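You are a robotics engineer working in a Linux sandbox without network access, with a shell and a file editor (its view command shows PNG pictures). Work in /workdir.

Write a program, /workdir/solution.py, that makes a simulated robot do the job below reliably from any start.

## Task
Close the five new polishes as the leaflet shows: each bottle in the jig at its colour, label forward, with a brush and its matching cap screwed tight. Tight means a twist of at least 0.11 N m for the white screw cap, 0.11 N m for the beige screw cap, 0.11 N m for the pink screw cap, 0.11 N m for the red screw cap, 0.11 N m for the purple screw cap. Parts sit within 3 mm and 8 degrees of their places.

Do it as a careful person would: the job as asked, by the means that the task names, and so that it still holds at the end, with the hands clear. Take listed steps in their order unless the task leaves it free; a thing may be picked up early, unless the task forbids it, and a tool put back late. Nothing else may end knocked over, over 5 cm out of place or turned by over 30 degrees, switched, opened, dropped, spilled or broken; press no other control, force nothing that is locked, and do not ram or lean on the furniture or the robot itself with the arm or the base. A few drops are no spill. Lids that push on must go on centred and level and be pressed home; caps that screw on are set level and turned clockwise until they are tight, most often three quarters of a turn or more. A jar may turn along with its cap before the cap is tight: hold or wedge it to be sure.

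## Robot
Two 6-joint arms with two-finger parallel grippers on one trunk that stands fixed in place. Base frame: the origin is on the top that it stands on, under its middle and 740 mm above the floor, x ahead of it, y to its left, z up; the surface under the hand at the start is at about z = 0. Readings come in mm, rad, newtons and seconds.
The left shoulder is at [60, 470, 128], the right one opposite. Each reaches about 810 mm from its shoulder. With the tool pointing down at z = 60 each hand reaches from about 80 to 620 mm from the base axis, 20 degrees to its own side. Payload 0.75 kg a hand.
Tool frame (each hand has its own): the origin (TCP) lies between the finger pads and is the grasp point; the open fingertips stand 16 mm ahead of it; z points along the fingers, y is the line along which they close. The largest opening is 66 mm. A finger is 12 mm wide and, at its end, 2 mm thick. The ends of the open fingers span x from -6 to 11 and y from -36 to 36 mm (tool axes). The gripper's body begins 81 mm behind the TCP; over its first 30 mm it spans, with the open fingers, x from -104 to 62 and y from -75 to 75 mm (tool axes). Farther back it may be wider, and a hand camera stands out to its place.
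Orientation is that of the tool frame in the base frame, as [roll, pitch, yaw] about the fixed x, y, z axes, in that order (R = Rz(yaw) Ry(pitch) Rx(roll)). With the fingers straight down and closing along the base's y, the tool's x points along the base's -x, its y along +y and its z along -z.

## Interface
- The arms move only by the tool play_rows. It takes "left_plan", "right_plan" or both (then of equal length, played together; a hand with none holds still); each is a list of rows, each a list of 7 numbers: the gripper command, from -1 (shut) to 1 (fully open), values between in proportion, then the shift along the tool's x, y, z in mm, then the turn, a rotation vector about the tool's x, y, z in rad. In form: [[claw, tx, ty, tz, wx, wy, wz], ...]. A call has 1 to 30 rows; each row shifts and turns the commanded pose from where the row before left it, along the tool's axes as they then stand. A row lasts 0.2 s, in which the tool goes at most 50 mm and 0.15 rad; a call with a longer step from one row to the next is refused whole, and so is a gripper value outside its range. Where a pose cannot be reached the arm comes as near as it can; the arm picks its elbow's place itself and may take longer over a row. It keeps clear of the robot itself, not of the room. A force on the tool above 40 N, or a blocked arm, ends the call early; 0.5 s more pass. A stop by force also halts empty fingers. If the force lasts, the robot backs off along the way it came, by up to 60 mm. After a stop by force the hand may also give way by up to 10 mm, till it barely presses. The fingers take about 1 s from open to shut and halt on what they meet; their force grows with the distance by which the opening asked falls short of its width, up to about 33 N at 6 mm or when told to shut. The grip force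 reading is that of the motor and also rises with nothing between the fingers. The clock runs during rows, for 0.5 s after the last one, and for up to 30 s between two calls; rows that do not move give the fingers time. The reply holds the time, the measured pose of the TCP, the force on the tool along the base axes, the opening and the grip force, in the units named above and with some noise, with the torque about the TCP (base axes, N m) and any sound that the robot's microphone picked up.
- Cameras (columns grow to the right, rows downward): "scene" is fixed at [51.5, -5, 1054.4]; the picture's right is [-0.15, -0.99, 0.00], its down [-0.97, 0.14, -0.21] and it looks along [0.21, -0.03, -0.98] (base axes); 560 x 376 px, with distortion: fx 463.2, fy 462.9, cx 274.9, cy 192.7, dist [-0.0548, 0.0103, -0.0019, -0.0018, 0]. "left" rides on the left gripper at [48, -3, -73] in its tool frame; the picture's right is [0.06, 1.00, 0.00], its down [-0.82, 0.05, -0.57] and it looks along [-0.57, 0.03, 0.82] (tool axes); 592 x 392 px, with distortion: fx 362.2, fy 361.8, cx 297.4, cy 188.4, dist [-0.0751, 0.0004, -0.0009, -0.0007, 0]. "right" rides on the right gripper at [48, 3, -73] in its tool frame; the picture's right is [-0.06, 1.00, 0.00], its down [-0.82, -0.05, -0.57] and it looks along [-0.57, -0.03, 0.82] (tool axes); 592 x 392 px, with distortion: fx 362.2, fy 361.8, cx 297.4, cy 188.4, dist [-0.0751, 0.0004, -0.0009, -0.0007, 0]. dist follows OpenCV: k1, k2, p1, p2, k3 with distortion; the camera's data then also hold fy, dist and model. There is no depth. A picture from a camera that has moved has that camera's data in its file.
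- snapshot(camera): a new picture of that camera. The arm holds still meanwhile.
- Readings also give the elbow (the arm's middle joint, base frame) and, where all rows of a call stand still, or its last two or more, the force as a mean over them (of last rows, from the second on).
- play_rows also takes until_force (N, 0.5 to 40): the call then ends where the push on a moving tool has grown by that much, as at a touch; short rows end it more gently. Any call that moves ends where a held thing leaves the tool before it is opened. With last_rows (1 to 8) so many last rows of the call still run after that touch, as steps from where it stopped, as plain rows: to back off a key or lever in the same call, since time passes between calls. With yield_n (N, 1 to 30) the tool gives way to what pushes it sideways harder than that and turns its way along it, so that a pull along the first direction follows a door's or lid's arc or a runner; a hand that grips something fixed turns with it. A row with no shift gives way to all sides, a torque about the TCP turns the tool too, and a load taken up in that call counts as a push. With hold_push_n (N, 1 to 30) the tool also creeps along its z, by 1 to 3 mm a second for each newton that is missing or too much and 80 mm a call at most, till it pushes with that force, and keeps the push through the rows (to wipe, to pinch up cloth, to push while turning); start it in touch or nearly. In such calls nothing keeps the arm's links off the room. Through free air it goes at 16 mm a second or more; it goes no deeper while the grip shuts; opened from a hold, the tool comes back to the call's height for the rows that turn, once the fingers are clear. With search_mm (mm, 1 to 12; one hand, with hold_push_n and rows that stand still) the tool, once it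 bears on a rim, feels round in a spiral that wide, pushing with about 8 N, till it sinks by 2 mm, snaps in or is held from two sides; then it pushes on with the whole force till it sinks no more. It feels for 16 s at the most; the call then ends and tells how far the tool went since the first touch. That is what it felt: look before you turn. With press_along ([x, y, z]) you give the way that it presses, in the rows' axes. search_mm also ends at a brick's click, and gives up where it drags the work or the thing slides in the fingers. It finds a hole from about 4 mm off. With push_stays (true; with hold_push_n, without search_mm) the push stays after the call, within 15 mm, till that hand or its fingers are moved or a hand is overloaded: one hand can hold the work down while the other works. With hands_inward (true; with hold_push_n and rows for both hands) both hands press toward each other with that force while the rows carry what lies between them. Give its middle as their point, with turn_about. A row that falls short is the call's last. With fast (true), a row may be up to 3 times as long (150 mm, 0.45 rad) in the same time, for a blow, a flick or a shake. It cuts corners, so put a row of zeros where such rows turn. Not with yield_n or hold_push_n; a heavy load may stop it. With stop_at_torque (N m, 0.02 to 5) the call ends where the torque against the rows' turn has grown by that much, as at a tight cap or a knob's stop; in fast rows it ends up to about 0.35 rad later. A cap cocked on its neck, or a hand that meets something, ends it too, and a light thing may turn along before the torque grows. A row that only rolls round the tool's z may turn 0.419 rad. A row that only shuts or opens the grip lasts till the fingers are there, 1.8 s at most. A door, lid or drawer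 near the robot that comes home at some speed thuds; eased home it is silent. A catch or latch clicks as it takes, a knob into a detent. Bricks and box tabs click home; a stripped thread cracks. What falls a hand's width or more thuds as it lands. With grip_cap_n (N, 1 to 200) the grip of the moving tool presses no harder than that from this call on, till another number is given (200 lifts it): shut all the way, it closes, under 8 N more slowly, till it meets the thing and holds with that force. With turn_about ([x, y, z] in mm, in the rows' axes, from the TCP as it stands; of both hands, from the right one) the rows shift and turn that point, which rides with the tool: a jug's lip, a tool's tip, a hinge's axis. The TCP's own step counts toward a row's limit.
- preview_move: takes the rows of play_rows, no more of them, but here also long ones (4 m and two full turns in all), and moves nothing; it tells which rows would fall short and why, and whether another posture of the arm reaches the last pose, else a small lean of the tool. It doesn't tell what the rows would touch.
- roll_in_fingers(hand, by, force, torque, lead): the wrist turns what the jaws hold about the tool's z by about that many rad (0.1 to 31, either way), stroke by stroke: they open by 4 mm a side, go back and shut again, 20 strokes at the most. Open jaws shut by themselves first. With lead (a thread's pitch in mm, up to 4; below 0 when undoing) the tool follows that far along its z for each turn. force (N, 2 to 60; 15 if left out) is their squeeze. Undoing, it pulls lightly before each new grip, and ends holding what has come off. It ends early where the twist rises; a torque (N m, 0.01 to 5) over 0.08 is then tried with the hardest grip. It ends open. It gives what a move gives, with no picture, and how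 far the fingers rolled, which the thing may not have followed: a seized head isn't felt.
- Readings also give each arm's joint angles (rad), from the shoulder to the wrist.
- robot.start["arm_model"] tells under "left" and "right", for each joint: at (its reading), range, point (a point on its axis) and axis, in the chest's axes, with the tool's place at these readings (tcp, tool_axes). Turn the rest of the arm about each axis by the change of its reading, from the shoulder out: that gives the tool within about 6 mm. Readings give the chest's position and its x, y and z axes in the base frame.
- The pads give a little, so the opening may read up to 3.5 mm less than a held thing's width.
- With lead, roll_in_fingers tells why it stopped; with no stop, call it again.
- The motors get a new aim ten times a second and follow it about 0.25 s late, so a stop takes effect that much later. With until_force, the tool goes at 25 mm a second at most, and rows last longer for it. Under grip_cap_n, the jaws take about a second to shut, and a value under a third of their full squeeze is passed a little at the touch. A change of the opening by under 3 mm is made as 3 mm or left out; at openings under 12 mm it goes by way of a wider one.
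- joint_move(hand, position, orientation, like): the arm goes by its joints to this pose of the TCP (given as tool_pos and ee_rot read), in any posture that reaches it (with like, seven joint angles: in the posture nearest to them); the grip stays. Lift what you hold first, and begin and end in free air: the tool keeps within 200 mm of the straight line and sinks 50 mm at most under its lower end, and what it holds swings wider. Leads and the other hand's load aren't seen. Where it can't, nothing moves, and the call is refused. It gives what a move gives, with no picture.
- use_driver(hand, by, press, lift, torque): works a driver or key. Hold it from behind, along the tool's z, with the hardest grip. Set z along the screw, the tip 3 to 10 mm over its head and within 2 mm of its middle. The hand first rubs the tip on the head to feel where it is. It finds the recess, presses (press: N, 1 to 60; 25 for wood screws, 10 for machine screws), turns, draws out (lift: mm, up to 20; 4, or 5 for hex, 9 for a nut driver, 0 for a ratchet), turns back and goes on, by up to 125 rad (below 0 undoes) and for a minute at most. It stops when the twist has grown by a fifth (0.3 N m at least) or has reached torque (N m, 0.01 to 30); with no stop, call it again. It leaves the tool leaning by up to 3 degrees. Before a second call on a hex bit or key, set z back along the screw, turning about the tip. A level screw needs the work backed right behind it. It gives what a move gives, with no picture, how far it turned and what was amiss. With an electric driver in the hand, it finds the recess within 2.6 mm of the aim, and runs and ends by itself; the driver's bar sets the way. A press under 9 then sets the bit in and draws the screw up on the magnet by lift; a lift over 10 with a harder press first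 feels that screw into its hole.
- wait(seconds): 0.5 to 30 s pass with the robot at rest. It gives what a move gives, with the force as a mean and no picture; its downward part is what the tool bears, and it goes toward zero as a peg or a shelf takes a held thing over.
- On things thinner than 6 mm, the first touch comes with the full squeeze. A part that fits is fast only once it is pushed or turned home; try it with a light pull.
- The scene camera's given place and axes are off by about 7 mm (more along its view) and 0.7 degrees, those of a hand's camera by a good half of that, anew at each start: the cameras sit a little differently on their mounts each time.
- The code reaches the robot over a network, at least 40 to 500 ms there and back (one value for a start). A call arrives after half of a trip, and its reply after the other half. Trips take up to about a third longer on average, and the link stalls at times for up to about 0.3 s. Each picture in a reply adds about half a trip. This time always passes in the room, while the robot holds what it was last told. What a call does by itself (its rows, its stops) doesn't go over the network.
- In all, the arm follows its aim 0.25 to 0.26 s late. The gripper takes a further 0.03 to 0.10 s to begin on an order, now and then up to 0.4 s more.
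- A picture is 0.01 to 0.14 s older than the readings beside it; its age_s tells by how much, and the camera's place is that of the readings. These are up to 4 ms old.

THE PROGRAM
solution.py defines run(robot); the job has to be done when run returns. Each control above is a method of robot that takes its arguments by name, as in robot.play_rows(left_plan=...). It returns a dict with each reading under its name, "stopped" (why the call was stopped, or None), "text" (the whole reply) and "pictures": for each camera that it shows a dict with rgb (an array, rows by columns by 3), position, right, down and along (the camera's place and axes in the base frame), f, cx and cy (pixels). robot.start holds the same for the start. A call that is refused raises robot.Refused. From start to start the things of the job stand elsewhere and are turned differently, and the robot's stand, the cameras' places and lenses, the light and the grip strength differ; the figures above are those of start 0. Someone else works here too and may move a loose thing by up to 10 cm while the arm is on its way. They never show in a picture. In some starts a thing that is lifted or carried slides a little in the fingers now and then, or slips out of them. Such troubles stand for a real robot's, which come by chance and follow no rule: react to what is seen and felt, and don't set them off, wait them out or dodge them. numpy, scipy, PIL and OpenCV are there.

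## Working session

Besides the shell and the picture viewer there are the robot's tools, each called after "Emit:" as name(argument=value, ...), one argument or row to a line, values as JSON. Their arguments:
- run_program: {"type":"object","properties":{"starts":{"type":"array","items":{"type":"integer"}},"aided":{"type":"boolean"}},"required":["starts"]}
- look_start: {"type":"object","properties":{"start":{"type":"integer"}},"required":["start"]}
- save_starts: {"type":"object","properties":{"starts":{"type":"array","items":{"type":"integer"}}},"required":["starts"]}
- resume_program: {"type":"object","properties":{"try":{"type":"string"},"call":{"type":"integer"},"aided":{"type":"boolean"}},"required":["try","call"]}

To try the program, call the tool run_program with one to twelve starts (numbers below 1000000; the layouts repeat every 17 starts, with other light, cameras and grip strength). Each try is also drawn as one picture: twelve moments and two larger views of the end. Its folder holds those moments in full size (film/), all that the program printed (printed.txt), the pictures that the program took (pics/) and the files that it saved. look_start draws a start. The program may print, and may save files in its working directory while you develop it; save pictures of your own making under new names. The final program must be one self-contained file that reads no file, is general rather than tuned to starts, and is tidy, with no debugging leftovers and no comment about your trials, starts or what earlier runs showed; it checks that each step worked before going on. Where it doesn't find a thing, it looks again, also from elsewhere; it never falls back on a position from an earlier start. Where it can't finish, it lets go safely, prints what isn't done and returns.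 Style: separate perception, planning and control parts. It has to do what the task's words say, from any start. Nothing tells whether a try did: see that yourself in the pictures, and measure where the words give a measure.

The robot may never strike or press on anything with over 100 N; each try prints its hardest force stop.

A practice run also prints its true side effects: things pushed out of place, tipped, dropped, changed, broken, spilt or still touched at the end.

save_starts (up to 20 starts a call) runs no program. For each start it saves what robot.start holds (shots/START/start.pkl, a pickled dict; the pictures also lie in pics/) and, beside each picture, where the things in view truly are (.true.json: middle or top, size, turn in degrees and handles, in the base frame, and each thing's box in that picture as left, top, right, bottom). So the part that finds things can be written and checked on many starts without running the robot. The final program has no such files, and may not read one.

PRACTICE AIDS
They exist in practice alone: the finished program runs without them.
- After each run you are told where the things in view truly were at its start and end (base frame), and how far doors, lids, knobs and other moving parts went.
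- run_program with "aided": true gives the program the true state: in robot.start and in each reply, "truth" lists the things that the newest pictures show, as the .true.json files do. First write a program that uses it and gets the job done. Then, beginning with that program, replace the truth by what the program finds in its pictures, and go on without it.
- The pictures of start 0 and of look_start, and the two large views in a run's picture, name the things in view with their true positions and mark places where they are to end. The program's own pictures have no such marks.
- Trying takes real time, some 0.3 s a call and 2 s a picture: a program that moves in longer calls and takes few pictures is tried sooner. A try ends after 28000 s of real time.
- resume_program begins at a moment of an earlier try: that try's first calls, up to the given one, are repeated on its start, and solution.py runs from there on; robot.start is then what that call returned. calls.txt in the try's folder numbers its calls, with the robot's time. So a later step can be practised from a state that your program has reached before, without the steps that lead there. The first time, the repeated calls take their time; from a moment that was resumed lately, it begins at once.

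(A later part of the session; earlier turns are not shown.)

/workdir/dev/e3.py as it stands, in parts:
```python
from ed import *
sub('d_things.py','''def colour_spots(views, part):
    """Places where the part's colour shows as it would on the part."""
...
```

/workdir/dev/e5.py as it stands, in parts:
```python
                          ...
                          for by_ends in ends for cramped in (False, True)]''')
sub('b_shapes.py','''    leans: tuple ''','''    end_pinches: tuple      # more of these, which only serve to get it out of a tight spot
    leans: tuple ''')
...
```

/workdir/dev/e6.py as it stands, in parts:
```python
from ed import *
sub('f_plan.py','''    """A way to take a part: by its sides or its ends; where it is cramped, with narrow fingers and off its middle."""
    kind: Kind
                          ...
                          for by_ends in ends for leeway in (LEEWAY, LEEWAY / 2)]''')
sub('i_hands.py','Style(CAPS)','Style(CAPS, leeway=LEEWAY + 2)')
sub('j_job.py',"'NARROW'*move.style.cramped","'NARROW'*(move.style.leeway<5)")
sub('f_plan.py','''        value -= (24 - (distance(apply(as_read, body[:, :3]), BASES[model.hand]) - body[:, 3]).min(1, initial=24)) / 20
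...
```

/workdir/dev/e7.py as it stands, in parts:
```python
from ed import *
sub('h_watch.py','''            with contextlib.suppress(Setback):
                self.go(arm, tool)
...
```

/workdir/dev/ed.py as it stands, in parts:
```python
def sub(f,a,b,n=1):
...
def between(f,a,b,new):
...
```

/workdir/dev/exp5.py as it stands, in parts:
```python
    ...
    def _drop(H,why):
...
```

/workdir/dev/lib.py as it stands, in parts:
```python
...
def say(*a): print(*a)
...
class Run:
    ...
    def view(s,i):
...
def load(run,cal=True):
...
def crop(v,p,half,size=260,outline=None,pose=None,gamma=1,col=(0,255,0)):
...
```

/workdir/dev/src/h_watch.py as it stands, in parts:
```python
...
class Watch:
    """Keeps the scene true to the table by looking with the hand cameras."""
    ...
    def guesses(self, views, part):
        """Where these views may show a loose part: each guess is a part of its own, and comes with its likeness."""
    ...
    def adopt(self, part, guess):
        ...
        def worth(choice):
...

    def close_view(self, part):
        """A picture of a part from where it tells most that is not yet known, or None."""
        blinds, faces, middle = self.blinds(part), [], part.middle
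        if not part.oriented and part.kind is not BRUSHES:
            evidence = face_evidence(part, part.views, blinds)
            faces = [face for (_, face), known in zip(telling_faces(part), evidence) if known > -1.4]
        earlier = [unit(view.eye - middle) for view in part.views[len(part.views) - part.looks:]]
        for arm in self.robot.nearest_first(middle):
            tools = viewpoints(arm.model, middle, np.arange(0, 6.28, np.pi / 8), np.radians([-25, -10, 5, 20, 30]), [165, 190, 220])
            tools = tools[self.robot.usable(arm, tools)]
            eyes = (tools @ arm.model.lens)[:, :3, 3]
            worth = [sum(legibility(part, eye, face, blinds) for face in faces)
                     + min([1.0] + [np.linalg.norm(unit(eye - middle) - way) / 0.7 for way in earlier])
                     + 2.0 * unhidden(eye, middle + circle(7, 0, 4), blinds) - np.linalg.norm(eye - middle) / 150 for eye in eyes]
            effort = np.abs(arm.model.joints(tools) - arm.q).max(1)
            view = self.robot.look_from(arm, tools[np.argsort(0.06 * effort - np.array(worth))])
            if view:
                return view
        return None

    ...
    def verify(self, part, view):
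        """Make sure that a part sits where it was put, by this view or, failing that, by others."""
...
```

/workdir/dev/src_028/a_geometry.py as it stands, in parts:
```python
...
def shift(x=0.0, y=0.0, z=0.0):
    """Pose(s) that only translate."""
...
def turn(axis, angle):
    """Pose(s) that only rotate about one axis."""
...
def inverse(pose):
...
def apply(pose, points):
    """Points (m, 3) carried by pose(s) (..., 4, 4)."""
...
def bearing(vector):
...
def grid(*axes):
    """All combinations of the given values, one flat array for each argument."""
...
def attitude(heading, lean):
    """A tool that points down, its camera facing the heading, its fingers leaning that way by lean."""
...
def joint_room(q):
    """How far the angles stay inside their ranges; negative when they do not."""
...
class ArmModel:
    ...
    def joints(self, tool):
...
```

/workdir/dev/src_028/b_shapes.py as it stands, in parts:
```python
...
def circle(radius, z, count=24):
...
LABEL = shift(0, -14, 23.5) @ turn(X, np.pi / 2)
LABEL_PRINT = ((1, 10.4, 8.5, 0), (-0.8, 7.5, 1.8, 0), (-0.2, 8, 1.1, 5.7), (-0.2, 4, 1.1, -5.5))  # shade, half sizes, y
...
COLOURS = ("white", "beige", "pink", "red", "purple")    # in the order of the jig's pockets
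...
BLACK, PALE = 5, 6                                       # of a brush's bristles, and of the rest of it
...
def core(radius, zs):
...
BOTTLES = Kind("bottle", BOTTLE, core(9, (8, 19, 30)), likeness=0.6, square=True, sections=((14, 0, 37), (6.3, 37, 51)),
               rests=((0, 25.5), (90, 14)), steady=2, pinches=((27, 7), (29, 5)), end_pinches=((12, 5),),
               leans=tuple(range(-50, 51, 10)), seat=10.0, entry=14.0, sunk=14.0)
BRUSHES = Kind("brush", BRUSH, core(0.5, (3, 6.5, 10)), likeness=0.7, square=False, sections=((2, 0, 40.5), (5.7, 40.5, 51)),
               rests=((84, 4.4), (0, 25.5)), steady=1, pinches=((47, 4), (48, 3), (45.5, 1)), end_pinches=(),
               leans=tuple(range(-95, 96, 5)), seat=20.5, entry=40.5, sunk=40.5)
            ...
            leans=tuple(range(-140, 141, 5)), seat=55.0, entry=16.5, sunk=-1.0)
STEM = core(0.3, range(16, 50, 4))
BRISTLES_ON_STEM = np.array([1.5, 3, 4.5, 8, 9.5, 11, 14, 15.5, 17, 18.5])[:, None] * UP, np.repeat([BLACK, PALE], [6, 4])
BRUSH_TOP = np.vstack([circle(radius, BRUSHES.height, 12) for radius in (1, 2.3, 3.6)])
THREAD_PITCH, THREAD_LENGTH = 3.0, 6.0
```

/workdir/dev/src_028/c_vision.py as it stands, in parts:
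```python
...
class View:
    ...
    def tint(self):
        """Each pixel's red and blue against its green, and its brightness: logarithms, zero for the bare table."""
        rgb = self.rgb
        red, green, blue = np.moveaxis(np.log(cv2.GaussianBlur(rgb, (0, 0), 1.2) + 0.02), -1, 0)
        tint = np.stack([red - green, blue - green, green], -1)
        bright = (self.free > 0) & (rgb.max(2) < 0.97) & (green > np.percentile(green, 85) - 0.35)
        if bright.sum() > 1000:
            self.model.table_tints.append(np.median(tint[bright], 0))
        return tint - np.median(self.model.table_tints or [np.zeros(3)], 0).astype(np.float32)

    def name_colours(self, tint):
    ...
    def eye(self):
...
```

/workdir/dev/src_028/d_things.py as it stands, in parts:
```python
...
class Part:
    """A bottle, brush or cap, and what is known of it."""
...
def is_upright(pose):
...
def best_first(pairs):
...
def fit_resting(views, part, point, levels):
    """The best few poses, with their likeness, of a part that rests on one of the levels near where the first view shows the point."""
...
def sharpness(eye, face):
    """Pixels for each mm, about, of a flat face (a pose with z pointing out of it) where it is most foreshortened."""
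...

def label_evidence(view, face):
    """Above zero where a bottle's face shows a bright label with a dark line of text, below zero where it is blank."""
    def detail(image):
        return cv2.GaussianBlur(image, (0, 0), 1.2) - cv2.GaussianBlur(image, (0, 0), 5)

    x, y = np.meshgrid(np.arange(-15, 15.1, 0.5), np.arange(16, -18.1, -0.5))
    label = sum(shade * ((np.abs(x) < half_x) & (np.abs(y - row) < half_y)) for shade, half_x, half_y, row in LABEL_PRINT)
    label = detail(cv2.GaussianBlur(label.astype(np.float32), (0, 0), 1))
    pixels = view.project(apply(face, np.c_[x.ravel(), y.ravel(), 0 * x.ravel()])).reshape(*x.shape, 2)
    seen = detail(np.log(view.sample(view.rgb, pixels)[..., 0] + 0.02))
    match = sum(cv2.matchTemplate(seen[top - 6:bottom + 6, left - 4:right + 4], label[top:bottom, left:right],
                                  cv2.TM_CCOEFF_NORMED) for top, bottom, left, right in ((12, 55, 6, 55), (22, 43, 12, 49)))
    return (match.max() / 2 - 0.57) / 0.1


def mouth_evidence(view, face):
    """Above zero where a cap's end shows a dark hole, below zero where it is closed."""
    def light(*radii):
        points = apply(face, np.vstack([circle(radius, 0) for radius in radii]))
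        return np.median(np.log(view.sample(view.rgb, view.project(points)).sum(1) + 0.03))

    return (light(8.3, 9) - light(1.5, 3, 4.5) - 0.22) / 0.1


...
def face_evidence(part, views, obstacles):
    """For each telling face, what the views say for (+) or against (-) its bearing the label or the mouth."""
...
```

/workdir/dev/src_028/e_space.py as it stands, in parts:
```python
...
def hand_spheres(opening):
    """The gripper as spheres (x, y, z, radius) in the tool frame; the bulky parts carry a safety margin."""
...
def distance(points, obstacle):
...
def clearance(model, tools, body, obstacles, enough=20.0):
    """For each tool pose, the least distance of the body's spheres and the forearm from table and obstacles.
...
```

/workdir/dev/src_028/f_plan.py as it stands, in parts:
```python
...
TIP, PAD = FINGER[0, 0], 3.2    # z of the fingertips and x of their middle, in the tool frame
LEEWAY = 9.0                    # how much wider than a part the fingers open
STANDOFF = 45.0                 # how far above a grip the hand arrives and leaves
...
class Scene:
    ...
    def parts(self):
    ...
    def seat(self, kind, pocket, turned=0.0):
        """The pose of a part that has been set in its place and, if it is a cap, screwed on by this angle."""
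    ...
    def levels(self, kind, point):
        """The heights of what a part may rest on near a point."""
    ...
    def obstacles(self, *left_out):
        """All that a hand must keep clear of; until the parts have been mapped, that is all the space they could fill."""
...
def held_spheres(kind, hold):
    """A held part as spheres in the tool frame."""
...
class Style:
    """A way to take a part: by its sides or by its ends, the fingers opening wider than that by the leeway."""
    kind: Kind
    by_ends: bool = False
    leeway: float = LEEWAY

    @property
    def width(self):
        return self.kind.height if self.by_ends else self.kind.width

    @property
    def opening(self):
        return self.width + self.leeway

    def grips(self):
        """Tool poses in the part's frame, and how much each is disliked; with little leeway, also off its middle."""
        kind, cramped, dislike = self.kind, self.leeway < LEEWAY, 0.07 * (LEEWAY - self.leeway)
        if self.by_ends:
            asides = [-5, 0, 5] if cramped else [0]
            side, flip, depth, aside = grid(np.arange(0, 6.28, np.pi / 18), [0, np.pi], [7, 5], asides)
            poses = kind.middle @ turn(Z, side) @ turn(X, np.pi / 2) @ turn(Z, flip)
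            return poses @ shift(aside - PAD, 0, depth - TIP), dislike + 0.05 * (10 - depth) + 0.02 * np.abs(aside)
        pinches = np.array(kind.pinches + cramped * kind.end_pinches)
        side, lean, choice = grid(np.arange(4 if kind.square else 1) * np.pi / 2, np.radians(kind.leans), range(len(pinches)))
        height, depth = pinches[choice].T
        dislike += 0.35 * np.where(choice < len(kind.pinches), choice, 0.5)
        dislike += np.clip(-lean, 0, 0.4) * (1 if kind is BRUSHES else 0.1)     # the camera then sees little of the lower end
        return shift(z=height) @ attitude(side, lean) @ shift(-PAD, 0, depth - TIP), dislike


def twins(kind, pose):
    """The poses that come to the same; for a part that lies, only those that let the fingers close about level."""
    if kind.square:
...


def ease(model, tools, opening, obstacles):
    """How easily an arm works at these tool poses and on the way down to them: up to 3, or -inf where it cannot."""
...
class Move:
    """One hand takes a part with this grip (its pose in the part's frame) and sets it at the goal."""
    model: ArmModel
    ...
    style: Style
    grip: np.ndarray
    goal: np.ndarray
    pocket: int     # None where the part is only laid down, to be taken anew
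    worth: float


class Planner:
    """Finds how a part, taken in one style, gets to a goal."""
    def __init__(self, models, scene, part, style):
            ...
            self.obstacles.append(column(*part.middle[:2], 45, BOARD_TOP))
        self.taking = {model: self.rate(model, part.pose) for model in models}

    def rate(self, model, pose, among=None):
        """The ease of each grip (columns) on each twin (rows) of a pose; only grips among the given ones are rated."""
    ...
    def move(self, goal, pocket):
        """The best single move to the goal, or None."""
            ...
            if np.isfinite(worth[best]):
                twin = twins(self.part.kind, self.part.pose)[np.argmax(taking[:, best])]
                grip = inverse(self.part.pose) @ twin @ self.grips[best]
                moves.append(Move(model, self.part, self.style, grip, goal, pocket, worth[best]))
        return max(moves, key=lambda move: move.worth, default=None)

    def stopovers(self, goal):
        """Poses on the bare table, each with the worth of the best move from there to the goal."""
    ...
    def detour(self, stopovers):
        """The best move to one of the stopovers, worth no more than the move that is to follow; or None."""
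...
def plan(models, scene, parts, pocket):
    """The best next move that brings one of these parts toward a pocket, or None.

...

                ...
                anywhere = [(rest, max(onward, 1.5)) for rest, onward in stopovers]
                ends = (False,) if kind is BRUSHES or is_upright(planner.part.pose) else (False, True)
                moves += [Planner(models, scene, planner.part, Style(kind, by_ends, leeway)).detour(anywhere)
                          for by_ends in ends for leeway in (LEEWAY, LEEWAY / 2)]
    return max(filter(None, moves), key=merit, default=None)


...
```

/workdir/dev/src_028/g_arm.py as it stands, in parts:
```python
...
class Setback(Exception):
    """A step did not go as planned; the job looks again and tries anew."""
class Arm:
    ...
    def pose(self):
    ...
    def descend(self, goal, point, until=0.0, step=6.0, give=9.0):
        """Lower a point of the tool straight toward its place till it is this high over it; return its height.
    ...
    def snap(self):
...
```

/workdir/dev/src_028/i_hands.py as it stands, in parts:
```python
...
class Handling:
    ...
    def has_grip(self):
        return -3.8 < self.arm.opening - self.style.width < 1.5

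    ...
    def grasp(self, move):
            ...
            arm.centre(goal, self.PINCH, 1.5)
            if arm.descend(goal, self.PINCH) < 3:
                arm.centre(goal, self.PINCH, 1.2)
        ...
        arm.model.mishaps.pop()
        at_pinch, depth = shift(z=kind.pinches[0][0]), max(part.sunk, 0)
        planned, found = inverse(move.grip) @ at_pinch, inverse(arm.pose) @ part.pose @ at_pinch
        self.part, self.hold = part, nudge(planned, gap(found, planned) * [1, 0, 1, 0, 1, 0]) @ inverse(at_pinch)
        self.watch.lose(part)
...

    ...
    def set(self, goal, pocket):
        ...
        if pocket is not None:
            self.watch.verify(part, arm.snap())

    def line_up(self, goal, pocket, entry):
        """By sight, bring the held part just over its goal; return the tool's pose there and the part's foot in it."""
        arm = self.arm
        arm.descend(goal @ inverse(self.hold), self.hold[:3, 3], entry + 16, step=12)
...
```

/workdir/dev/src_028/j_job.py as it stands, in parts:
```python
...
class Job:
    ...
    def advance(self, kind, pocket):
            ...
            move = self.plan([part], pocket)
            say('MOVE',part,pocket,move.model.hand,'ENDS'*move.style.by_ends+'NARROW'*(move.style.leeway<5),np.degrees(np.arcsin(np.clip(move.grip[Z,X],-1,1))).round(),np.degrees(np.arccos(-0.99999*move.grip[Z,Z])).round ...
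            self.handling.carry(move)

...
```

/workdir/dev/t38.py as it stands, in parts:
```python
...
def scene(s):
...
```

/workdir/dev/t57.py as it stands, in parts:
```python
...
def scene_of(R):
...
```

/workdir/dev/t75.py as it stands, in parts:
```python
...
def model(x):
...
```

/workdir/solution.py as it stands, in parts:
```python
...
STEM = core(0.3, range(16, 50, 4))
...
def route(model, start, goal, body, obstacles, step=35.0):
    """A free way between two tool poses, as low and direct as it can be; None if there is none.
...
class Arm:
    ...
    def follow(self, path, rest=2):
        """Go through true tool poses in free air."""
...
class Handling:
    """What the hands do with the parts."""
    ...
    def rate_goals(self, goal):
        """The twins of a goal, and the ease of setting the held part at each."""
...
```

```bash
cd /workdir/dev; cat ed.py; cat > e8.py <<'E'
from ed import *
between('d_things.py','def label_evidence(view, face):','def mouth_evidence(view, face):','''def label_evidence(view, face):
    """Above zero where a bottle's face shows a grey label with dark lines of text, below zero where it is blank."""
    def blur(image, across, down):
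        return cv2.GaussianBlur(image, (0, 0), across, sigmaY=down)

    def detail(image):
        return blur(image, 1.2, 1.2) - blur(image, 5, 5)

    x, y = np.meshgrid(np.arange(-15, 15.1, 0.5), np.arange(16, -18.1, -0.5))
    label = sum(shade * ((np.abs(x) < half_x) & (np.abs(y - row) < half_y)) for shade, half_x, half_y, row in LABEL_PRINT)
    pixels = view.project(apply(face, np.c_[x.ravel(), y.ravel(), 0 * x.ravel()])).reshape(*x.shape, 2)
    red, green, blue = np.moveaxis(np.log(view.sample(view.rgb, pixels) + 0.02), -1, 0)
    match = cv2.matchTemplate(detail(red)[16:49, 8:53], detail(blur(label.astype(np.float32), 1, 1))[22:43, 12:49],
                              cv2.TM_CCOEFF_NORMED).max()
    tint = np.linalg.norm((np.stack([red, blue]) - green)[:, 24:42, 18:43].mean((1, 2)) - view.table_tint[:2])
    lines = np.abs(blur(green, 3, 1) - blur(green, 3, 3))[20:46, 18:43].mean()
    return 2 + 4.5 * match + 3.6 * np.log(lines + 0.003) - 4.3 * np.log(tint + 0.1) - 4.5 * np.log(sharpness(view.eye, face))


''')
sub('c_vision.py','''        return tint - np.median(self.model.table_tints or [np.zeros(3)], 0).astype(np.float32)
''','''        return tint - self.table_tint

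    @property
    def table_tint(self):
        return np.median(self.model.table_tints or [np.zeros(3)], 0).astype(np.float32)
''')
E
python e8.py; cat > t99.py <<'E'
from lib import *
D=pickle.load(open('faces0.pkl','rb'))+pickle.load(open('faces1.pkl','rb'))
D=[d for d in D if d['w']>0]
class V:
    def __init__(s,d): s.rgb=d['rgb'].astype(np.float32); s.table_tint=d['tint0']; s.eye=np.array([0,0,362/d['sh']])
    def project(s,p): return np.zeros((len(p),2))
    def sample(s,im,px): return im
s=np.array([label_evidence(V(d),np.eye(4)) for d in D])
lab=np.array([d['k']==0 for d in D]); c=np.array([d['c'] for d in D]); jig=np.array([d['jig'] for d in D]); W=np.array([d['w'] for d in D])
for nm,mm in (('loose',~jig&(W>.3)),('jig',jig&(W>.3)),('faint',W<=.3)):
  for k in range(5):
    m=(c==k)&mm; print(nm,COLOURS[k],(m&lab).sum(),np.percentile(s[m&lab],[0,1,5,50]),(m&~lab).sum(),np.percentile(s[m&~lab],[50,95,99,100]))
E
python t99.py
```

```text
def sub(f,a,b,n=1):
    s=open('/workdir/dev/src/'+f).read(); assert s.count(a)>=1,(f,a)
    if n==1: assert s.count(a)==1,(f,a,s.count(a))
    open('/workdir/dev/src/'+f,'w').write(s.replace(a,b))
def between(f,a,b,new):
    s=open('/workdir/dev/src/'+f).read(); assert s.count(a)==1,(f,a,s.count(a)); i=s.index(a); j=len(s) if b is None else s.index(b,i)
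    open('/workdir/dev/src/'+f,'w').write(s[:i]+new+s[j:])
loose white 262 [1.01 1.36 1.78 3.57] 476 [-4.99 -2.25 -1.41 -1.04]
loose beige 340 [1.07 1.27 1.82 3.47] 644 [-8.39 -4.46 -3.29 -1.41]
loose pink 152 [0.3  0.8  1.45 3.66] 311 [-8.49 -5.65 -3.94 -1.01]
loose red 196 [1.81 1.89 2.26 4.38] 352 [-8.88 -5.46 -3.73 -0.28]
loose purple 157 [1.19 1.8  2.17 3.55] 654 [-6.08 -2.24 -0.68 -0.09]
jig white 42 [-1.11 -0.54  0.48  2.17] 78 [-3.16 -0.61  0.15  0.15]
jig beige 135 [-0.    0.5   0.78  2.  ] 142 [-4.93 -1.95 -1.1  -0.87]
jig pink 112 [0.1  0.27 0.67 1.8 ] 217 [-6.2  -2.11 -1.3  -0.04]
jig red 92 [0.54 0.63 0.81 2.67] 208 [-6.23 -2.21 -1.29 -0.43]
jig purple 48 [0.12 0.37 0.92 2.24] 222 [-4.51 -0.89 -0.19  0.38]
faint white 35 [-2.11 -1.6  -0.1   3.51] 86 [-2.89 -0.57  0.36  0.76]
faint beige 72 [0.65 0.67 1.09 3.66] 73 [-4.83 -1.53 -0.66 -0.2 ]
faint pink 31 [1.75 1.85 2.15 3.72] 31 [-5.71 -0.98 -0.91 -0.88]
faint red 32 [0.81 0.85 1.34 3.73] 53 [-5.7  -2.6  -1.69 -1.59]
faint purple 16 [0.98 1.18 1.98 4.27] 36 [-3.18 -0.95  0.2   0.6 ]
```

```bash
cd /workdir/dev; for r in 100039 100023 100025 100029; do echo $r; grep -n "no hand can bring the brush" ../runs/028_start$r/out.txt | head -2; grep "CONFIRM brush" ../runs/028_start$r/out.txt | tail -3; done; cat t89.py; cat t57.py | head -30
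```

```text
100039
541:[696] SETBACK no hand can bring the brush to its place
544:[703] SETBACK no hand can bring the brush to its place
[431]   CONFIRM brush [273.76  22.52  27.75] 84.0 False 0.83
[611]   CONFIRM brush [ 347.15 -174.58   16.56] 119.0 False 0.82
100023
580:[741] SETBACK no hand can bring the brush to its place
587:[746] SETBACK no hand can bring the brush to its place
[575]   CONFIRM brush [ 351.3  -216.13   57.41] 1.0 True 0.87
[730]   CONFIRM brush [169.82  27.39  47.74] 1.0 False 0.39
[741]   CONFIRM brush [199.15  15.54  28.03] 84.0 False 0.85
100025
473:[604] SETBACK no hand can bring the brush to its place
477:[611] SETBACK no hand can bring the brush to its place
[458]   CONFIRM brush [ 264.81 -126.31    4.3 ] 84.0 False 0.85
[489]   CONFIRM brush [ 303.56 -184.14    4.54] 84.0 False 0.82
[520]   CONFIRM brush [ 246.38 -141.47    3.75] 84.0 False 0.82
100029
616:[779] SETBACK no hand can bring the brush to its place
617:[780] SETBACK no hand can bring the brush to its place
[609]   CONFIRM brush [ 328.54 -112.51    8.52] 84.0 False 0.51
[615]   CONFIRM brush [ 256.79 -156.65    4.25] 84.0 False 0.83
[646]   CONFIRM brush [ 348.66 -133.75    3.31] 84.0 False 0.88
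from t57 import *
import lib,pickle
lib.say=lambda *a:None
P=pickle.load(open('/workdir/runs/026_start28/probe.pkl','rb'))
M=ArmModel('right',np.eye(4)); M.set_errors(np.array([0.0020672257477612923, 0.0035558643539989787, -0.002973159153033034, 0.001970111375070164, -0.008436455292715335, 0.007365974185466383, -6.6831771353376475, -1.485314211765639, -0.4028344809091669, -0.002510500060277968, -0.0001243622596150389, 1.435159332415627e-05, -4.886637490274124, 1.8668138896064908, 9.652709667635758, -0.004243296714395111, -0.0016170769239433906, -0.00017283293494235077]))
def dd(M,t,op):
    b=hand_spheres(op); return np.array([(distance(apply(forward('right',M.joints(raised(M,t,h)))[1],b[:,:3]),BASES['right'])-b[:,3]).min() for h in (0,45)])
R=Run('027_start45'); sc=scene_of(R); part=sc.caps[2]; M=R.M['right']
V=[R.view(j) for j in [j for j in R.snaps if j<=662][-2:]]
W=Watch(None,sc); g,l=best_first(W.guesses(V,part))[0]; W.adopt(part,g); part.oriented=True
for p in range(5):
    for b in (sc.bottles,sc.brushes): b[p].pose=sc.seat(b[p].kind,p); b[p].pocket=p
for k in range(5):
    t=time.time(); m=plan(list(R.M.values()),sc,[part],2); T=part.pose@m.grip
    print(round(time.time()-t,1),m.style.by_ends,m.style.leeway,round(m.worth,2),T[:3,3],T[:3,Z],apply(m.grip,[PAD,0,TIP-4]),dd(M,T,m.style.opening)); m.model.mishaps.append(T)
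from lib import *
import re
def scene_of(R):
    sc=Scene(); sc.jig=R.jig; sc.mapped=True
    V=[R.view(i) for i in R.snaps[:36]]
    sc.leaflet,sc.rack=find_leaflet(V),find_rack(V)
    return sc
if __name__=='__main__':
    R=Run('021_start10'); sc=scene_of(R); M=R.M['right']
    i=max(j for j in range(505) if R.L[j][0]=='play_rows'); q=backward('right',rpose(R.L[i][2],'right')); print(q,M.tool(q))
    body=hand_spheres(22)
    for h in (0,20,40,60,90,120,160,210):
        t=shift(z=h)@M.tool(q); print(h,M.joints(t),clearance(M,t[None],body,sc.obstacles()),[round(float((distance(apply(t,body[:,:3]),o)-body[:,3]).min())) for o in sc.obstacles()])
```

```bash
cd /workdir/dev; python --version; cat > e8.py <<'E'
from ed import *
sub('f_plan.py','''    """One hand takes a part with this grip (its pose in the part's frame) and sets it at the goal."""''','''    """One hand takes a part with this grip (its pose in the part's frame) and sets it at the goal."""''')
sub('f_plan.py','''    grip: np.ndarray
    goal: np.ndarray
    pocket: int     # None where the part is only laid down, to be taken anew
''','''    grip: np.ndarray
    twin: np.ndarray    # the twin of the part's frame, in that frame, to which the grip is squared
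    goal: np.ndarray
    pocket: int         # None where the part is only laid down, to be taken anew
''')
sub('f_plan.py','''                twin = twins(self.part.kind, self.part.pose)[np.argmax(taking[:, best])]
                grip = inverse(self.part.pose) @ twin @ self.grips[best]
                moves.append(Move(model, self.part, self.style, grip, goal, pocket, worth[best]))
''','''                twin = inverse(self.part.pose) @ twins(self.part.kind, self.part.pose)[np.argmax(taking[:, best])]
                moves.append(Move(model, self.part, self.style, twin @ self.grips[best], twin, goal, pocket, worth[best]))
''')
sub('i_hands.py','''        at_pinch, depth = shift(z=kind.pinches[0][0]), max(part.sunk, 0)
        planned, found = inverse(move.grip) @ at_pinch, inverse(arm.pose) @ part.pose @ at_pinch
''','''        at_pinch, depth = shift(z=kind.pinches[0][0]), max(part.sunk, 0)
        planned, found = (hold @ move.twin @ at_pinch for hold in (inverse(move.grip), inverse(arm.pose) @ part.pose))
''')
sub('i_hands.py','''            self.watch.verify(part, arm.snap())

    def line_up''','''            self.watch.verify(part, arm.snap())
            if kind is BOTTLES:
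                self.watch.check_label(part)

    def line_up''')
sub('h_watch.py','''    def close_view(self, part):
        """A picture of a part from where it tells most that is not yet known, or None."""
        blinds, faces, middle = self.blinds(part), [], part.middle
''','''    def close_view(self, part, faces=()):
        """A picture of a part from where it shows these faces or tells most that is not yet known, or None."""
        blinds, middle = self.blinds(part), part.middle
''')
s=open('src/h_watch.py').read()
open('src/h_watch.py','w').write(s+'''
    def check_label(self, bottle):
        """Make sure that a bottle in the jig has its label forward; if it has not, it counts as loose again."""
        bottle.views, bottle.looks = [], 0
        while bottle.looks < 2 and (view := self.close_view(bottle, [bottle.pose @ LABEL])):
            bottle.views, bottle.looks = bottle.views + [view], bottle.looks + 1
            say('  LABEL',bottle,face_evidence(bottle, bottle.views, self.blinds(bottle)),round(label_evidence(view,bottle.pose@LABEL),1),round(sharpness(view.eye,bottle.pose@LABEL),2))
            if face_evidence(bottle, bottle.views, self.blinds(bottle))[0] > 0.5:
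                return
        if face_evidence(bottle, bottle.views, self.blinds(bottle))[0] < -1:
            bottle.pocket, bottle.oriented = None, False
            raise Setback(f"the label of the {bottle} does not face forward")
''')
E
python e8.py; python t51.py 028_start100039 429 431 028 2>/dev/null; cat > t100.py <<'E'
from lib import *
ims=[]
for run,i,p in (('100039',431,[274,22,28]),('100023',741,[199,15,28]),('100025',520,[246,-141,4]),('100029',615,[257,-157,4]),('100029',646,[349,-134,4])):
    R=Run('028_start'+run); S=[j for j in R.snaps if j<=i][-3:]
    ims.append(np.vstack([crop(R.view(j),p,70,300) for j in S]))
cv2.imwrite('a.png',np.hstack(ims))
E
python t100.py
```

```text
Python 3.13.15
```

View /workdir/dev/a.png

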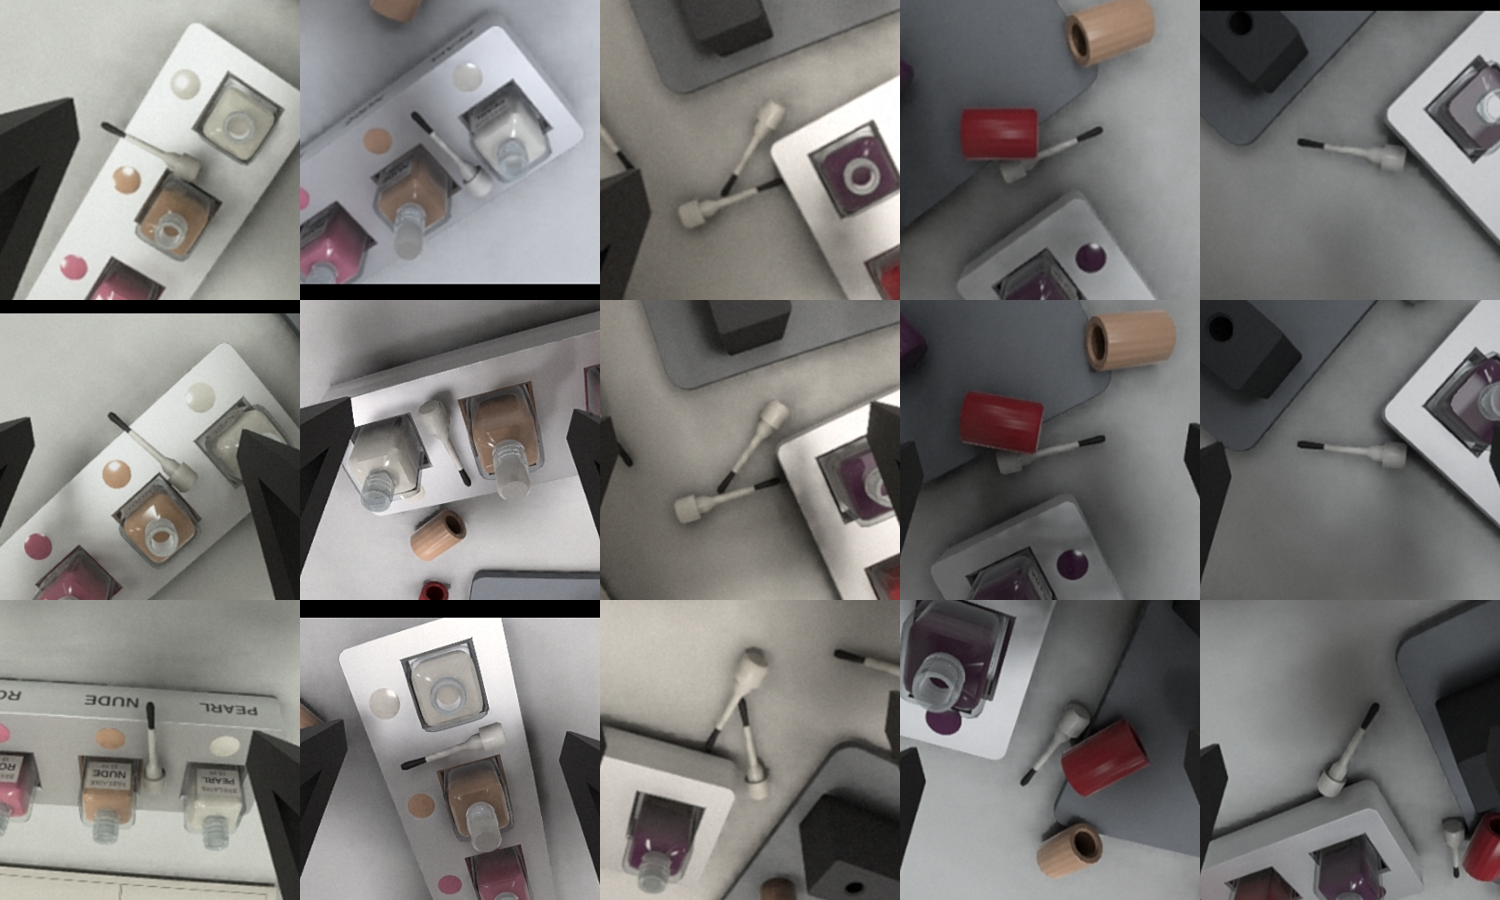

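```bash
cd /workdir/dev; cat > e8.py <<'E'
from ed import *
between('f_plan.py','''    """A way to take a part: by its sides''','''def twins(kind, pose):''','''    """A way to take a part: by its "sides", "ends" or "stem", the fingers opening wider than that by the leeway."""
    kind: Kind
    by: str = "sides"
    leeway: float = LEEWAY

    @property
    def width(self):
        return {"sides": self.kind.width, "ends": self.kind.height, "stem": STEM_WIDTH}[self.by]

    @property
    def opening(self):
        return self.width + self.leeway

    def grips(self):
        """Tool poses in the part's frame, and how much each is disliked; with little leeway, also off its middle."""
        kind, cramped, dislike = self.kind, self.leeway < LEEWAY, 0.07 * (LEEWAY - self.leeway)
        if self.by == "ends":
            asides = [-5, 0, 5] if cramped else [0]
            side, flip, depth, aside = grid(np.arange(0, 6.28, np.pi / 18), [0, np.pi], [7, 5], asides)
            poses = kind.middle @ turn(Z, side) @ turn(X, np.pi / 2) @ turn(Z, flip)
            return poses @ shift(aside - PAD, 0, depth - TIP), dislike + 0.05 * (10 - depth) + 0.02 * np.abs(aside)
        pinches = np.array(STEM_PINCHES if self.by == "stem" else kind.pinches + cramped * kind.end_pinches)
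        side, lean, choice = grid(np.arange(4 if kind.square else 1) * np.pi / 2, np.radians(kind.leans), range(len(pinches)))
        height, depth = pinches[choice].T
        dislike += 0.3 + 0.1 * choice if self.by == "stem" else 0.35 * np.where(choice < len(kind.pinches), choice, 0.5)
        dislike += np.clip(-lean, 0, 0.4) * (1 if kind is BRUSHES else 0.1)     # the camera then sees little of the lower end
        return shift(z=height) @ attitude(side, lean) @ shift(-PAD, 0, depth - TIP), dislike


''')
sub('f_plan.py','''                ends = (False,) if kind is BRUSHES or is_upright(planner.part.pose) else (False, True)
                moves += [Planner(models, scene, planner.part, Style(kind, by_ends, leeway)).detour(anywhere)
                          for by_ends in ends for leeway in (LEEWAY, LEEWAY / 2)]
''','''                ways = ["sides"] if is_upright(planner.part.pose) else ["sides", "stem" if kind is BRUSHES else "ends"]
                moves += [Planner(models, scene, planner.part, Style(kind, by, leeway)).detour(anywhere)
                          for by in ways for leeway in (LEEWAY, LEEWAY / 2)]
''')
sub('b_shapes.py','''STEM = core(0.3, range(16, 50, 4))
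''','''STEM = core(0.3, range(16, 50, 4))
STEM_WIDTH, STEM_PINCHES = 3.4, ((28, 3.0), (22, 2.4), (16, 1.8))
''')
sub('i_hands.py','''        return -3.8 < self.arm.opening - self.style.width < 1.5''','''        return max(self.style.width - 3.8, 1.0) < self.arm.opening < self.style.width + 1.5''')
sub('j_job.py',"'ENDS'*move.style.by_ends+","move.style.by.upper()*(move.style.by!='sides')+")
E
python e8.py; grep -n by_ends src/*.py; cat > t101.py <<'E'
from t57 import *
import lib
lib.say=lambda *a:None
for run,i,p in (('100039',431,[274,22,28]),('100023',741,[199,15,28]),('100025',520,[246,-141,4]),('100029',615,[257,-157,4]),('100029',646,[349,-134,4])):
    R=Run('028_start'+run); sc=scene_of(R); V=[R.view(j) for j in [j for j in R.snaps if j<=i][-3:]]
    for k in range(5): b=sc.bottles[k]; b.pose=sc.seat(BOTTLES,k); b.pocket=k
    part=sc.brushes[0]; W=Watch(None,sc)
    gs=[g for g in best_first(W.guesses(V,part)) if np.linalg.norm(g[0].middle-p)<12]
    W.adopt(part,gs[0][0])
    for c in sc.caps:
        g=best_first(W.guesses(V,c))
        if g and g[0][1]>.7: W.adopt(c,g[0][0])
    t=time.time(); m=plan(list(R.M.values()),sc,[part],2)
    if m is None: print(run,None); continue
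    T=part.pose@m.grip
    print(run,round(time.time()-t,1),m.model.hand,m.style.by,m.style.leeway,round(m.worth,2),apply(T,[PAD,0,TIP]),T[:3,Z],apply(m.grip,[PAD,0,TIP]),m.goal[:3,3])
E
python t101.py
```

```text
100039 3.3 left stem 9.0 1.82 [[264.42  21.41  24.96]] [ 0.02  0.   -1.  ] [[ 1.79  0.   15.84]] [144.64   0.     1.73]Traceback (most recent call last):
  File "/workdir/dev/t101.py", line 9, in <module>
    W.adopt(part,gs[0][0])
                 ~~^^^
IndexError: list index out of range
```

```bash
cd /workdir/dev; sed -i 's/    W.adopt(part,gs\[0\]\[0\])/    if not gs: g=Part(BRUSHES,BLACK,views=V); g.pose,l=best_first([fit_resting(V,g,np.array(p,float)+d,[p[2]-4.]) [0] for d in circle(18,0,12)])[0]; gs=[(g,l)]; print(l,g.middle)\n    W.adopt(part,gs[0][0])/' t101.py; python t101.py
```

```text
100039 3.3 left stem 9.0 1.82 [[264.42  21.41  24.96]] [ 0.02  0.   -1.  ] [[ 1.79  0.   15.84]] [144.64   0.     1.73]
0.8493618574261607 [199.14  15.54  28.04]
100023 None
100025 2.4 right stem 9.0 1.02 [[ 254.57 -136.82    0.95]] [-0.01 -0.01 -1.  ] [[ 1.79 -0.   15.84]] [111.96  87.32   1.73]
100029 2.7 right stem 9.0 0.84 [[ 247.76 -154.55    1.47]] [ 0.1  -0.02 -0.99] [[ 1.8  -0.01 16.  ]] [191.96 -12.68   1.73]
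100029 None
```

```bash
cd /workdir/dev; cat > t102.py <<'E'
from t57 import *
import lib
lib.say=lambda *a:None
for run,i,p in (('100023',741,[199,15,28]),('100029',646,[349,-134,4])):
    R=Run('028_start'+run); sc=scene_of(R); V=[R.view(j) for j in [j for j in R.snaps if j<=i][-3:]]
    for k in range(5): b=sc.bottles[k]; b.pose=sc.seat(BOTTLES,k); b.pocket=k
    part=sc.brushes[0]; W=Watch(None,sc)
    g=Part(BRUSHES,BLACK,views=V); g.pose,l=best_first([fit_resting(V,g,np.array(p,float)+d,[round(p[2]/12)*12.]) [0] for d in circle(18,0,12)])[0]; W.adopt(part,g)
    print(l,part.middle,apply(part.pose,[[0,0,0],[0,0,51]]),sc.leaflet[:3,3],np.degrees(bearing(sc.leaflet[:3,X])))
    st=Style(BRUSHES,'stem',4.5); G,_=st.grips(); T=(twins(BRUSHES,part.pose)[:,None]@G).reshape(-1,4,4); T=T[T[:,Z,Z]<-.9]
    body=hand_spheres(st.opening); obs=sc.obstacles(part)
    for h,M in R.M.items():
        c=clearance(M,T,body,obs); 
        for j in np.argsort(-c)[:3]:
            P=apply(T[j],body[:,:3]); d=[(distance(P,o)-body[:,3]) for o in obs]; k=np.argmin([x.min() for x in d])
            print(h,c[j].round(2),T[j,:3,Z],apply(T[j],[PAD,0,TIP]),joint_room(M.joints(T[j])).round(2),'obs',k,d[k].min().round(1),body[np.argmin(d[k])],(P[:,Z]-body[:,3]).min().round(2),ease(M,T[j:j+1],st.opening,obs))
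E
python t102.py
```

```text
0.8493618574261607 [199.14  15.54  28.04] [[209.55  -7.59  25.41]
 [188.73  38.67  30.67]] [461.74 103.02   1.97] -84.1224567129359
left -1.07 [-0.04  0.09 -0.99] [[202.94   7.09  25.27]] 0.57 obs 15 -1.1 [12.7  14.7  -3.5   0.21] 24.73 [-inf]
left -1.14 [-0.08  0.17 -0.98] [[202.88   7.23  25.29]] 0.5 obs 15 -1.1 [11.68 12.31  1.5   0.  ] 24.31 [-inf]
left -1.19 [-0.08  0.17 -0.98] [[200.38  12.78  25.32]] 0.53 obs 15 -1.2 [ 1.15 14.7  -3.5   0.21] 24.34 [-inf]
right -0.77 [-0.04  0.09 -0.99] [[202.94   7.09  25.27]] 0.66 obs 15 -0.8 [ -8.36 -12.31   1.5    0.  ] 24.72 [-inf]
right -0.88 [-0.08  0.17 -0.98] [[202.88   7.23  25.29]] 0.7 obs 15 -0.9 [ -8.36 -12.31   1.5    0.  ] 24.29 [-inf]
right -1.07 [-0.04  0.09 -0.99] [[202.94   7.09  25.27]] 0.67 obs 15 -1.1 [12.7  14.7  -3.5   0.21] 24.73 [-inf]
0.8769149529342418 [ 348.66 -133.75    3.31] [[ 363.52 -154.3     0.65]
 [ 333.8  -113.2     5.98]] [449.3  -24.43   1.83] -84.62598650963461
left -1.48 [ 0.24 -0.33 -0.91] [[ 354.63 -142.      0.67]] 0.1 obs 10 -0.4 [ 14.   -17.95 -10.     0.6 ] -1.48 [-inf]
left -2.18 [ 0.04 -0.38 -0.93] [[ 350.79 -137.48    0.72]] 0.05 obs 22 -0.6 [ 29.   -33.95 -50.     3.  ] -2.18 [-inf]
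left -2.22 [ 0.04 -0.38 -0.93] [[ 354.27 -142.09    0.65]] 0.02 obs 22 -1.9 [-30.    33.95 -50.     3.  ] -2.22 [-inf]
right 0.48 [-0.01  0.01 -1.  ] [[ 347.17 -131.7     0.57]] 0.72 obs 10 1.1 [ 12.7  -14.7   -3.5    0.21] 0.48 [-inf]
right 0.46 [-0.01  0.01 -1.  ] [[ 350.68 -136.54    0.55]] 0.72 obs 11 1.1 [-26.   -31.28 -40.     2.4 ] 0.46 [-inf]
right 0.45 [-0.01  0.01 -1.  ] [[ 350.68 -136.54    0.55]] 0.72 obs 10 1.3 [-12.4   17.2   -8.5    0.51] 0.45 [-inf]
```

```bash
cd /workdir/dev; cat > e8.py <<'E'
from ed import *
sub('f_plan.py','''        self.taking = {model: self.rate(model, part.pose) for model in models}
''','''        too_low = max([level + 0.3 - lowest for level in scene.levels(part.kind, part.middle) if level < lowest + 2.5] + [0])
        self.taking = {model: self.rate(model, shift(z=too_low) @ part.pose) for model in models}
''')
sub('b_shapes.py','((28, 3.0), (22, 2.4), (16, 1.8))','((28, 3.0), (22, 2.4), (16, 1.8), (10, 1.3), (5, 0.8))')
sub('i_hands.py','''            if arm.descend(goal, self.PINCH) < 3:''','''            if arm.descend(goal, self.PINCH, -1.0 if move.style.by == "stem" else 0.0) < 3:''')
E
python e8.py; sed -i 's/\[p\[2\]-4.\]/[round(p[2]\/12)*12.]/' t101.py; python t101.py; cat t68.py | head -40
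```

```text
100039 4.0 left stem 9.0 1.97 [[264.42  21.41  24.96]] [ 0.02  0.   -1.  ] [[ 1.79  0.   15.84]] [144.64   0.     1.73]
0.8493618574261607 [199.14  15.54  28.04]
100023 3.9 left stem 9.0 0.76 [[207.48  -2.98  25.13]] [-0.04  0.09 -0.99] [[ 0.8 -0.   5. ]] [184.64 140.     1.73]
100025 2.6 right stem 9.0 1.73 [[ 264.1  -131.41    0.8 ]] [-0.01 -0.01 -1.  ] [[ 0.8  -0.    4.93]] [111.96  87.32   1.73]
100029 2.6 right stem 9.0 1.62 [[ 236.94 -152.03    1.32]] [ 0.02 -0.   -1.  ] [[ 0.8  -0.    4.93]] [144.64   0.     1.73]
100029 2.8 right stem 9.0 1.7 [[ 354.27 -141.51    0.53]] [ 0.04 -0.06 -1.  ] [[ 1.77  0.   15.69]] [144.64   0.     1.73]
# offline smoke test of Watch and Handling against a kinematic stand-in that returns the nearest logged picture
from lib import *
import lib
R=Run('018_start3'); st=dict(R.L[0][2]); st['pictures']={c:dec(p) for c,p in st['pictures'].items()}
class Fake:
    class Refused(Exception): pass
    def __init__(s):
        s.start=st; s.pose={h:rpose(st,h) for h in HANDS}; s.open={h:66. for h in HANDS}; s.n=0; s.held=None; s.tw=0
        s.pics=[(R.L[i][1]['camera'],R.L[i][2]['pictures'][R.L[i][1]['camera']]) for i in R.snaps]
    def play_rows(s,**k):
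        r=dict(st); s.n+=1
        if s.n>900: raise KeyboardInterrupt
        for h in HANDS:
            for row in k.get(h+'_plan',[]):
                s.pose[h]=s.pose[h]@make_pose(Rotation.from_rotvec(row[4:]).as_matrix(),row[1:4]); s.open[h]=max((row[0]+1)*33,s.held or 0)
            r[h+'_tool_pos']=s.pose[h][:3,3]; r[h+'_ee_rot']=Rotation.from_matrix(s.pose[h][:3,:3]).as_euler('xyz'); r[h+'_opening']=s.open[h]
        import json; json.dumps(k); r['stopped']=None; r['text']=''; return r
    def snapshot(s,camera):
        want=s.pose[camera]@R.M[camera].mount
        p=min((p for c,p in s.pics if c==camera),key=lambda p:np.linalg.norm(gap(camera_pose(p),want)*[1,1,1,150,150,150]))
        return {'pictures':{camera:dec(p)}}
lib.say=lambda *a:None; say=lib.say
F=Fake(); job=Job(F); sc=job.scene; W=job.watch; H=job.handling
for a in job.robot.arms: a.model.set_errors(R.M[a.hand].errors); a.model.table_tints=list(R.M[a.hand].table_tints)
sc.jig=R.jig; n=int([l for l in R.out.split('\n') if 'MAP' in l][0].split(']')[0][1:])
V=[R.view(i) for i in R.snaps if i<=n]; sc.leaflet,sc.rack=find_leaflet(V),find_rack(V)
for b,h in zip(sc.brushes,HOLES): b.pose,b.sunk=sc.rack@shift(*h),BRUSHES.sunk
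for pair in zip(sc.bottles,sc.caps): W.recognise(V,pair)
sc.mapped=True; Watch.SURVEY=Watch.SURVEY[:1]; Watch.WIDER=()
def tryit(name,f):
    t=time.time()
    try: f(); print(name,'ok',round(time.time()-t),F.n)
    except Setback as s: print(name,'setback',s,round(time.time()-t),F.n); H.get_clear()
for part,pocket in ((sc.bottles[4],4),(sc.brushes[0],4),(sc.caps[4],4)):
    keep=dict(vars(part)); F.held=part.kind.width-0.8
    tryit(f'study {part}',lambda:W.study(part))
    vars(part).update(keep); part.oriented=True; obs=W.observe; W.observe=lambda v,t=None:True
    tryit('carry',lambda:H.carry(job.plan([part],pocket)))
    vars(part).update(keep); part.oriented=True
    if part.kind is CAPS:
```

```bash
cd /workdir/dev; cat > e8.py <<'E'
from ed import *
sub('f_plan.py','0.3 + 0.1 * choice if self.by','0.2 + 0.06 * choice ** 2 if self.by')
E
python e8.py; cat > exp8.py <<'E'

if _START>=200000:
    _plan0=plan; _STEMMED={}
    def _set2(H,goal,pocket):
        if H.part.kind is not BRUSHES: return _set0(H,goal,pocket)
        if H.part not in _DROPS and _rng.random()<0.6:
            arm=H.arm; kind=H.part.kind; goals,worth=H.rate_goals(goal); g=goals[np.argmax(worth)]
            body=np.vstack([hand_spheres(arm.opening),held_spheres(kind,H.hold)])
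            path=route(arm.model,arm.pose,shift(z=max(STANDOFF,kind.entry+14))@g@inverse(H.hold),body,H.scene.obstacles())
            if path is not None:
                n=int(_rng.integers(len(path)//2,len(path)+1))
                if n>2: arm.follow(path[:n-2],rest=0)
                arm.width=kind.width+6; arm.follow(path[max(n-2,0):n],rest=4); _drop(H,f'{n}/{len(path)}')
        return _set0(H,goal,pocket)
    def plan(models,scene,parts,pocket):
        p=parts[0]
        if p.kind is BRUSHES and len(parts)==1 and p.looks>=2 and not is_upright(p.pose) and p not in _STEMMED:
            _STEMMED[p]=1; P=Planner(models,scene,p,Style(BRUSHES,'stem')); k=int(_rng.integers(5))
            P.dislike=P.dislike*0+0.5*np.abs(np.arange(len(P.dislike))%5-k)
            m=P.detour([(r,2.) for r,_ in Planner(models,scene,p,Style(BRUSHES)).stopovers(scene.seat(BRUSHES,pocket))])
            if m: say('FORCED STEM',apply(m.grip,[PAD,0,TIP])); return m
        return _plan0(models,scene,parts,pocket)
    Handling.set=_set2; Handling.line_up=_line0
E
timeout 550 python t68.py 2>&1 | tail -20; sh build.sh; cat exp5.py exp8.py >> ../solution.py; cp -r src src_029
```

```text
None True
study brush ok 2 48
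carry ok 1 77
search ok 3 88
None True
study purple cap ok 1 89
setback: the purple cap is not where it was put
carry setback the purple cap did not get to its place 2 117
put_down ok 1 147
search ok 3 161
None True
screw setback the purple cap does not get tight 0 197
True
tighten ok 0 202
feel ok 0 203
white polish: not done, its bottle is not in the jig
beige polish: not done, its bottle is not in the jig
pink polish: not done, its bottle is not in the jig
red polish: not done, its bottle is not in the jig
purple polish: not done, its cap is not screwed tight
2242 ../solution.py
```

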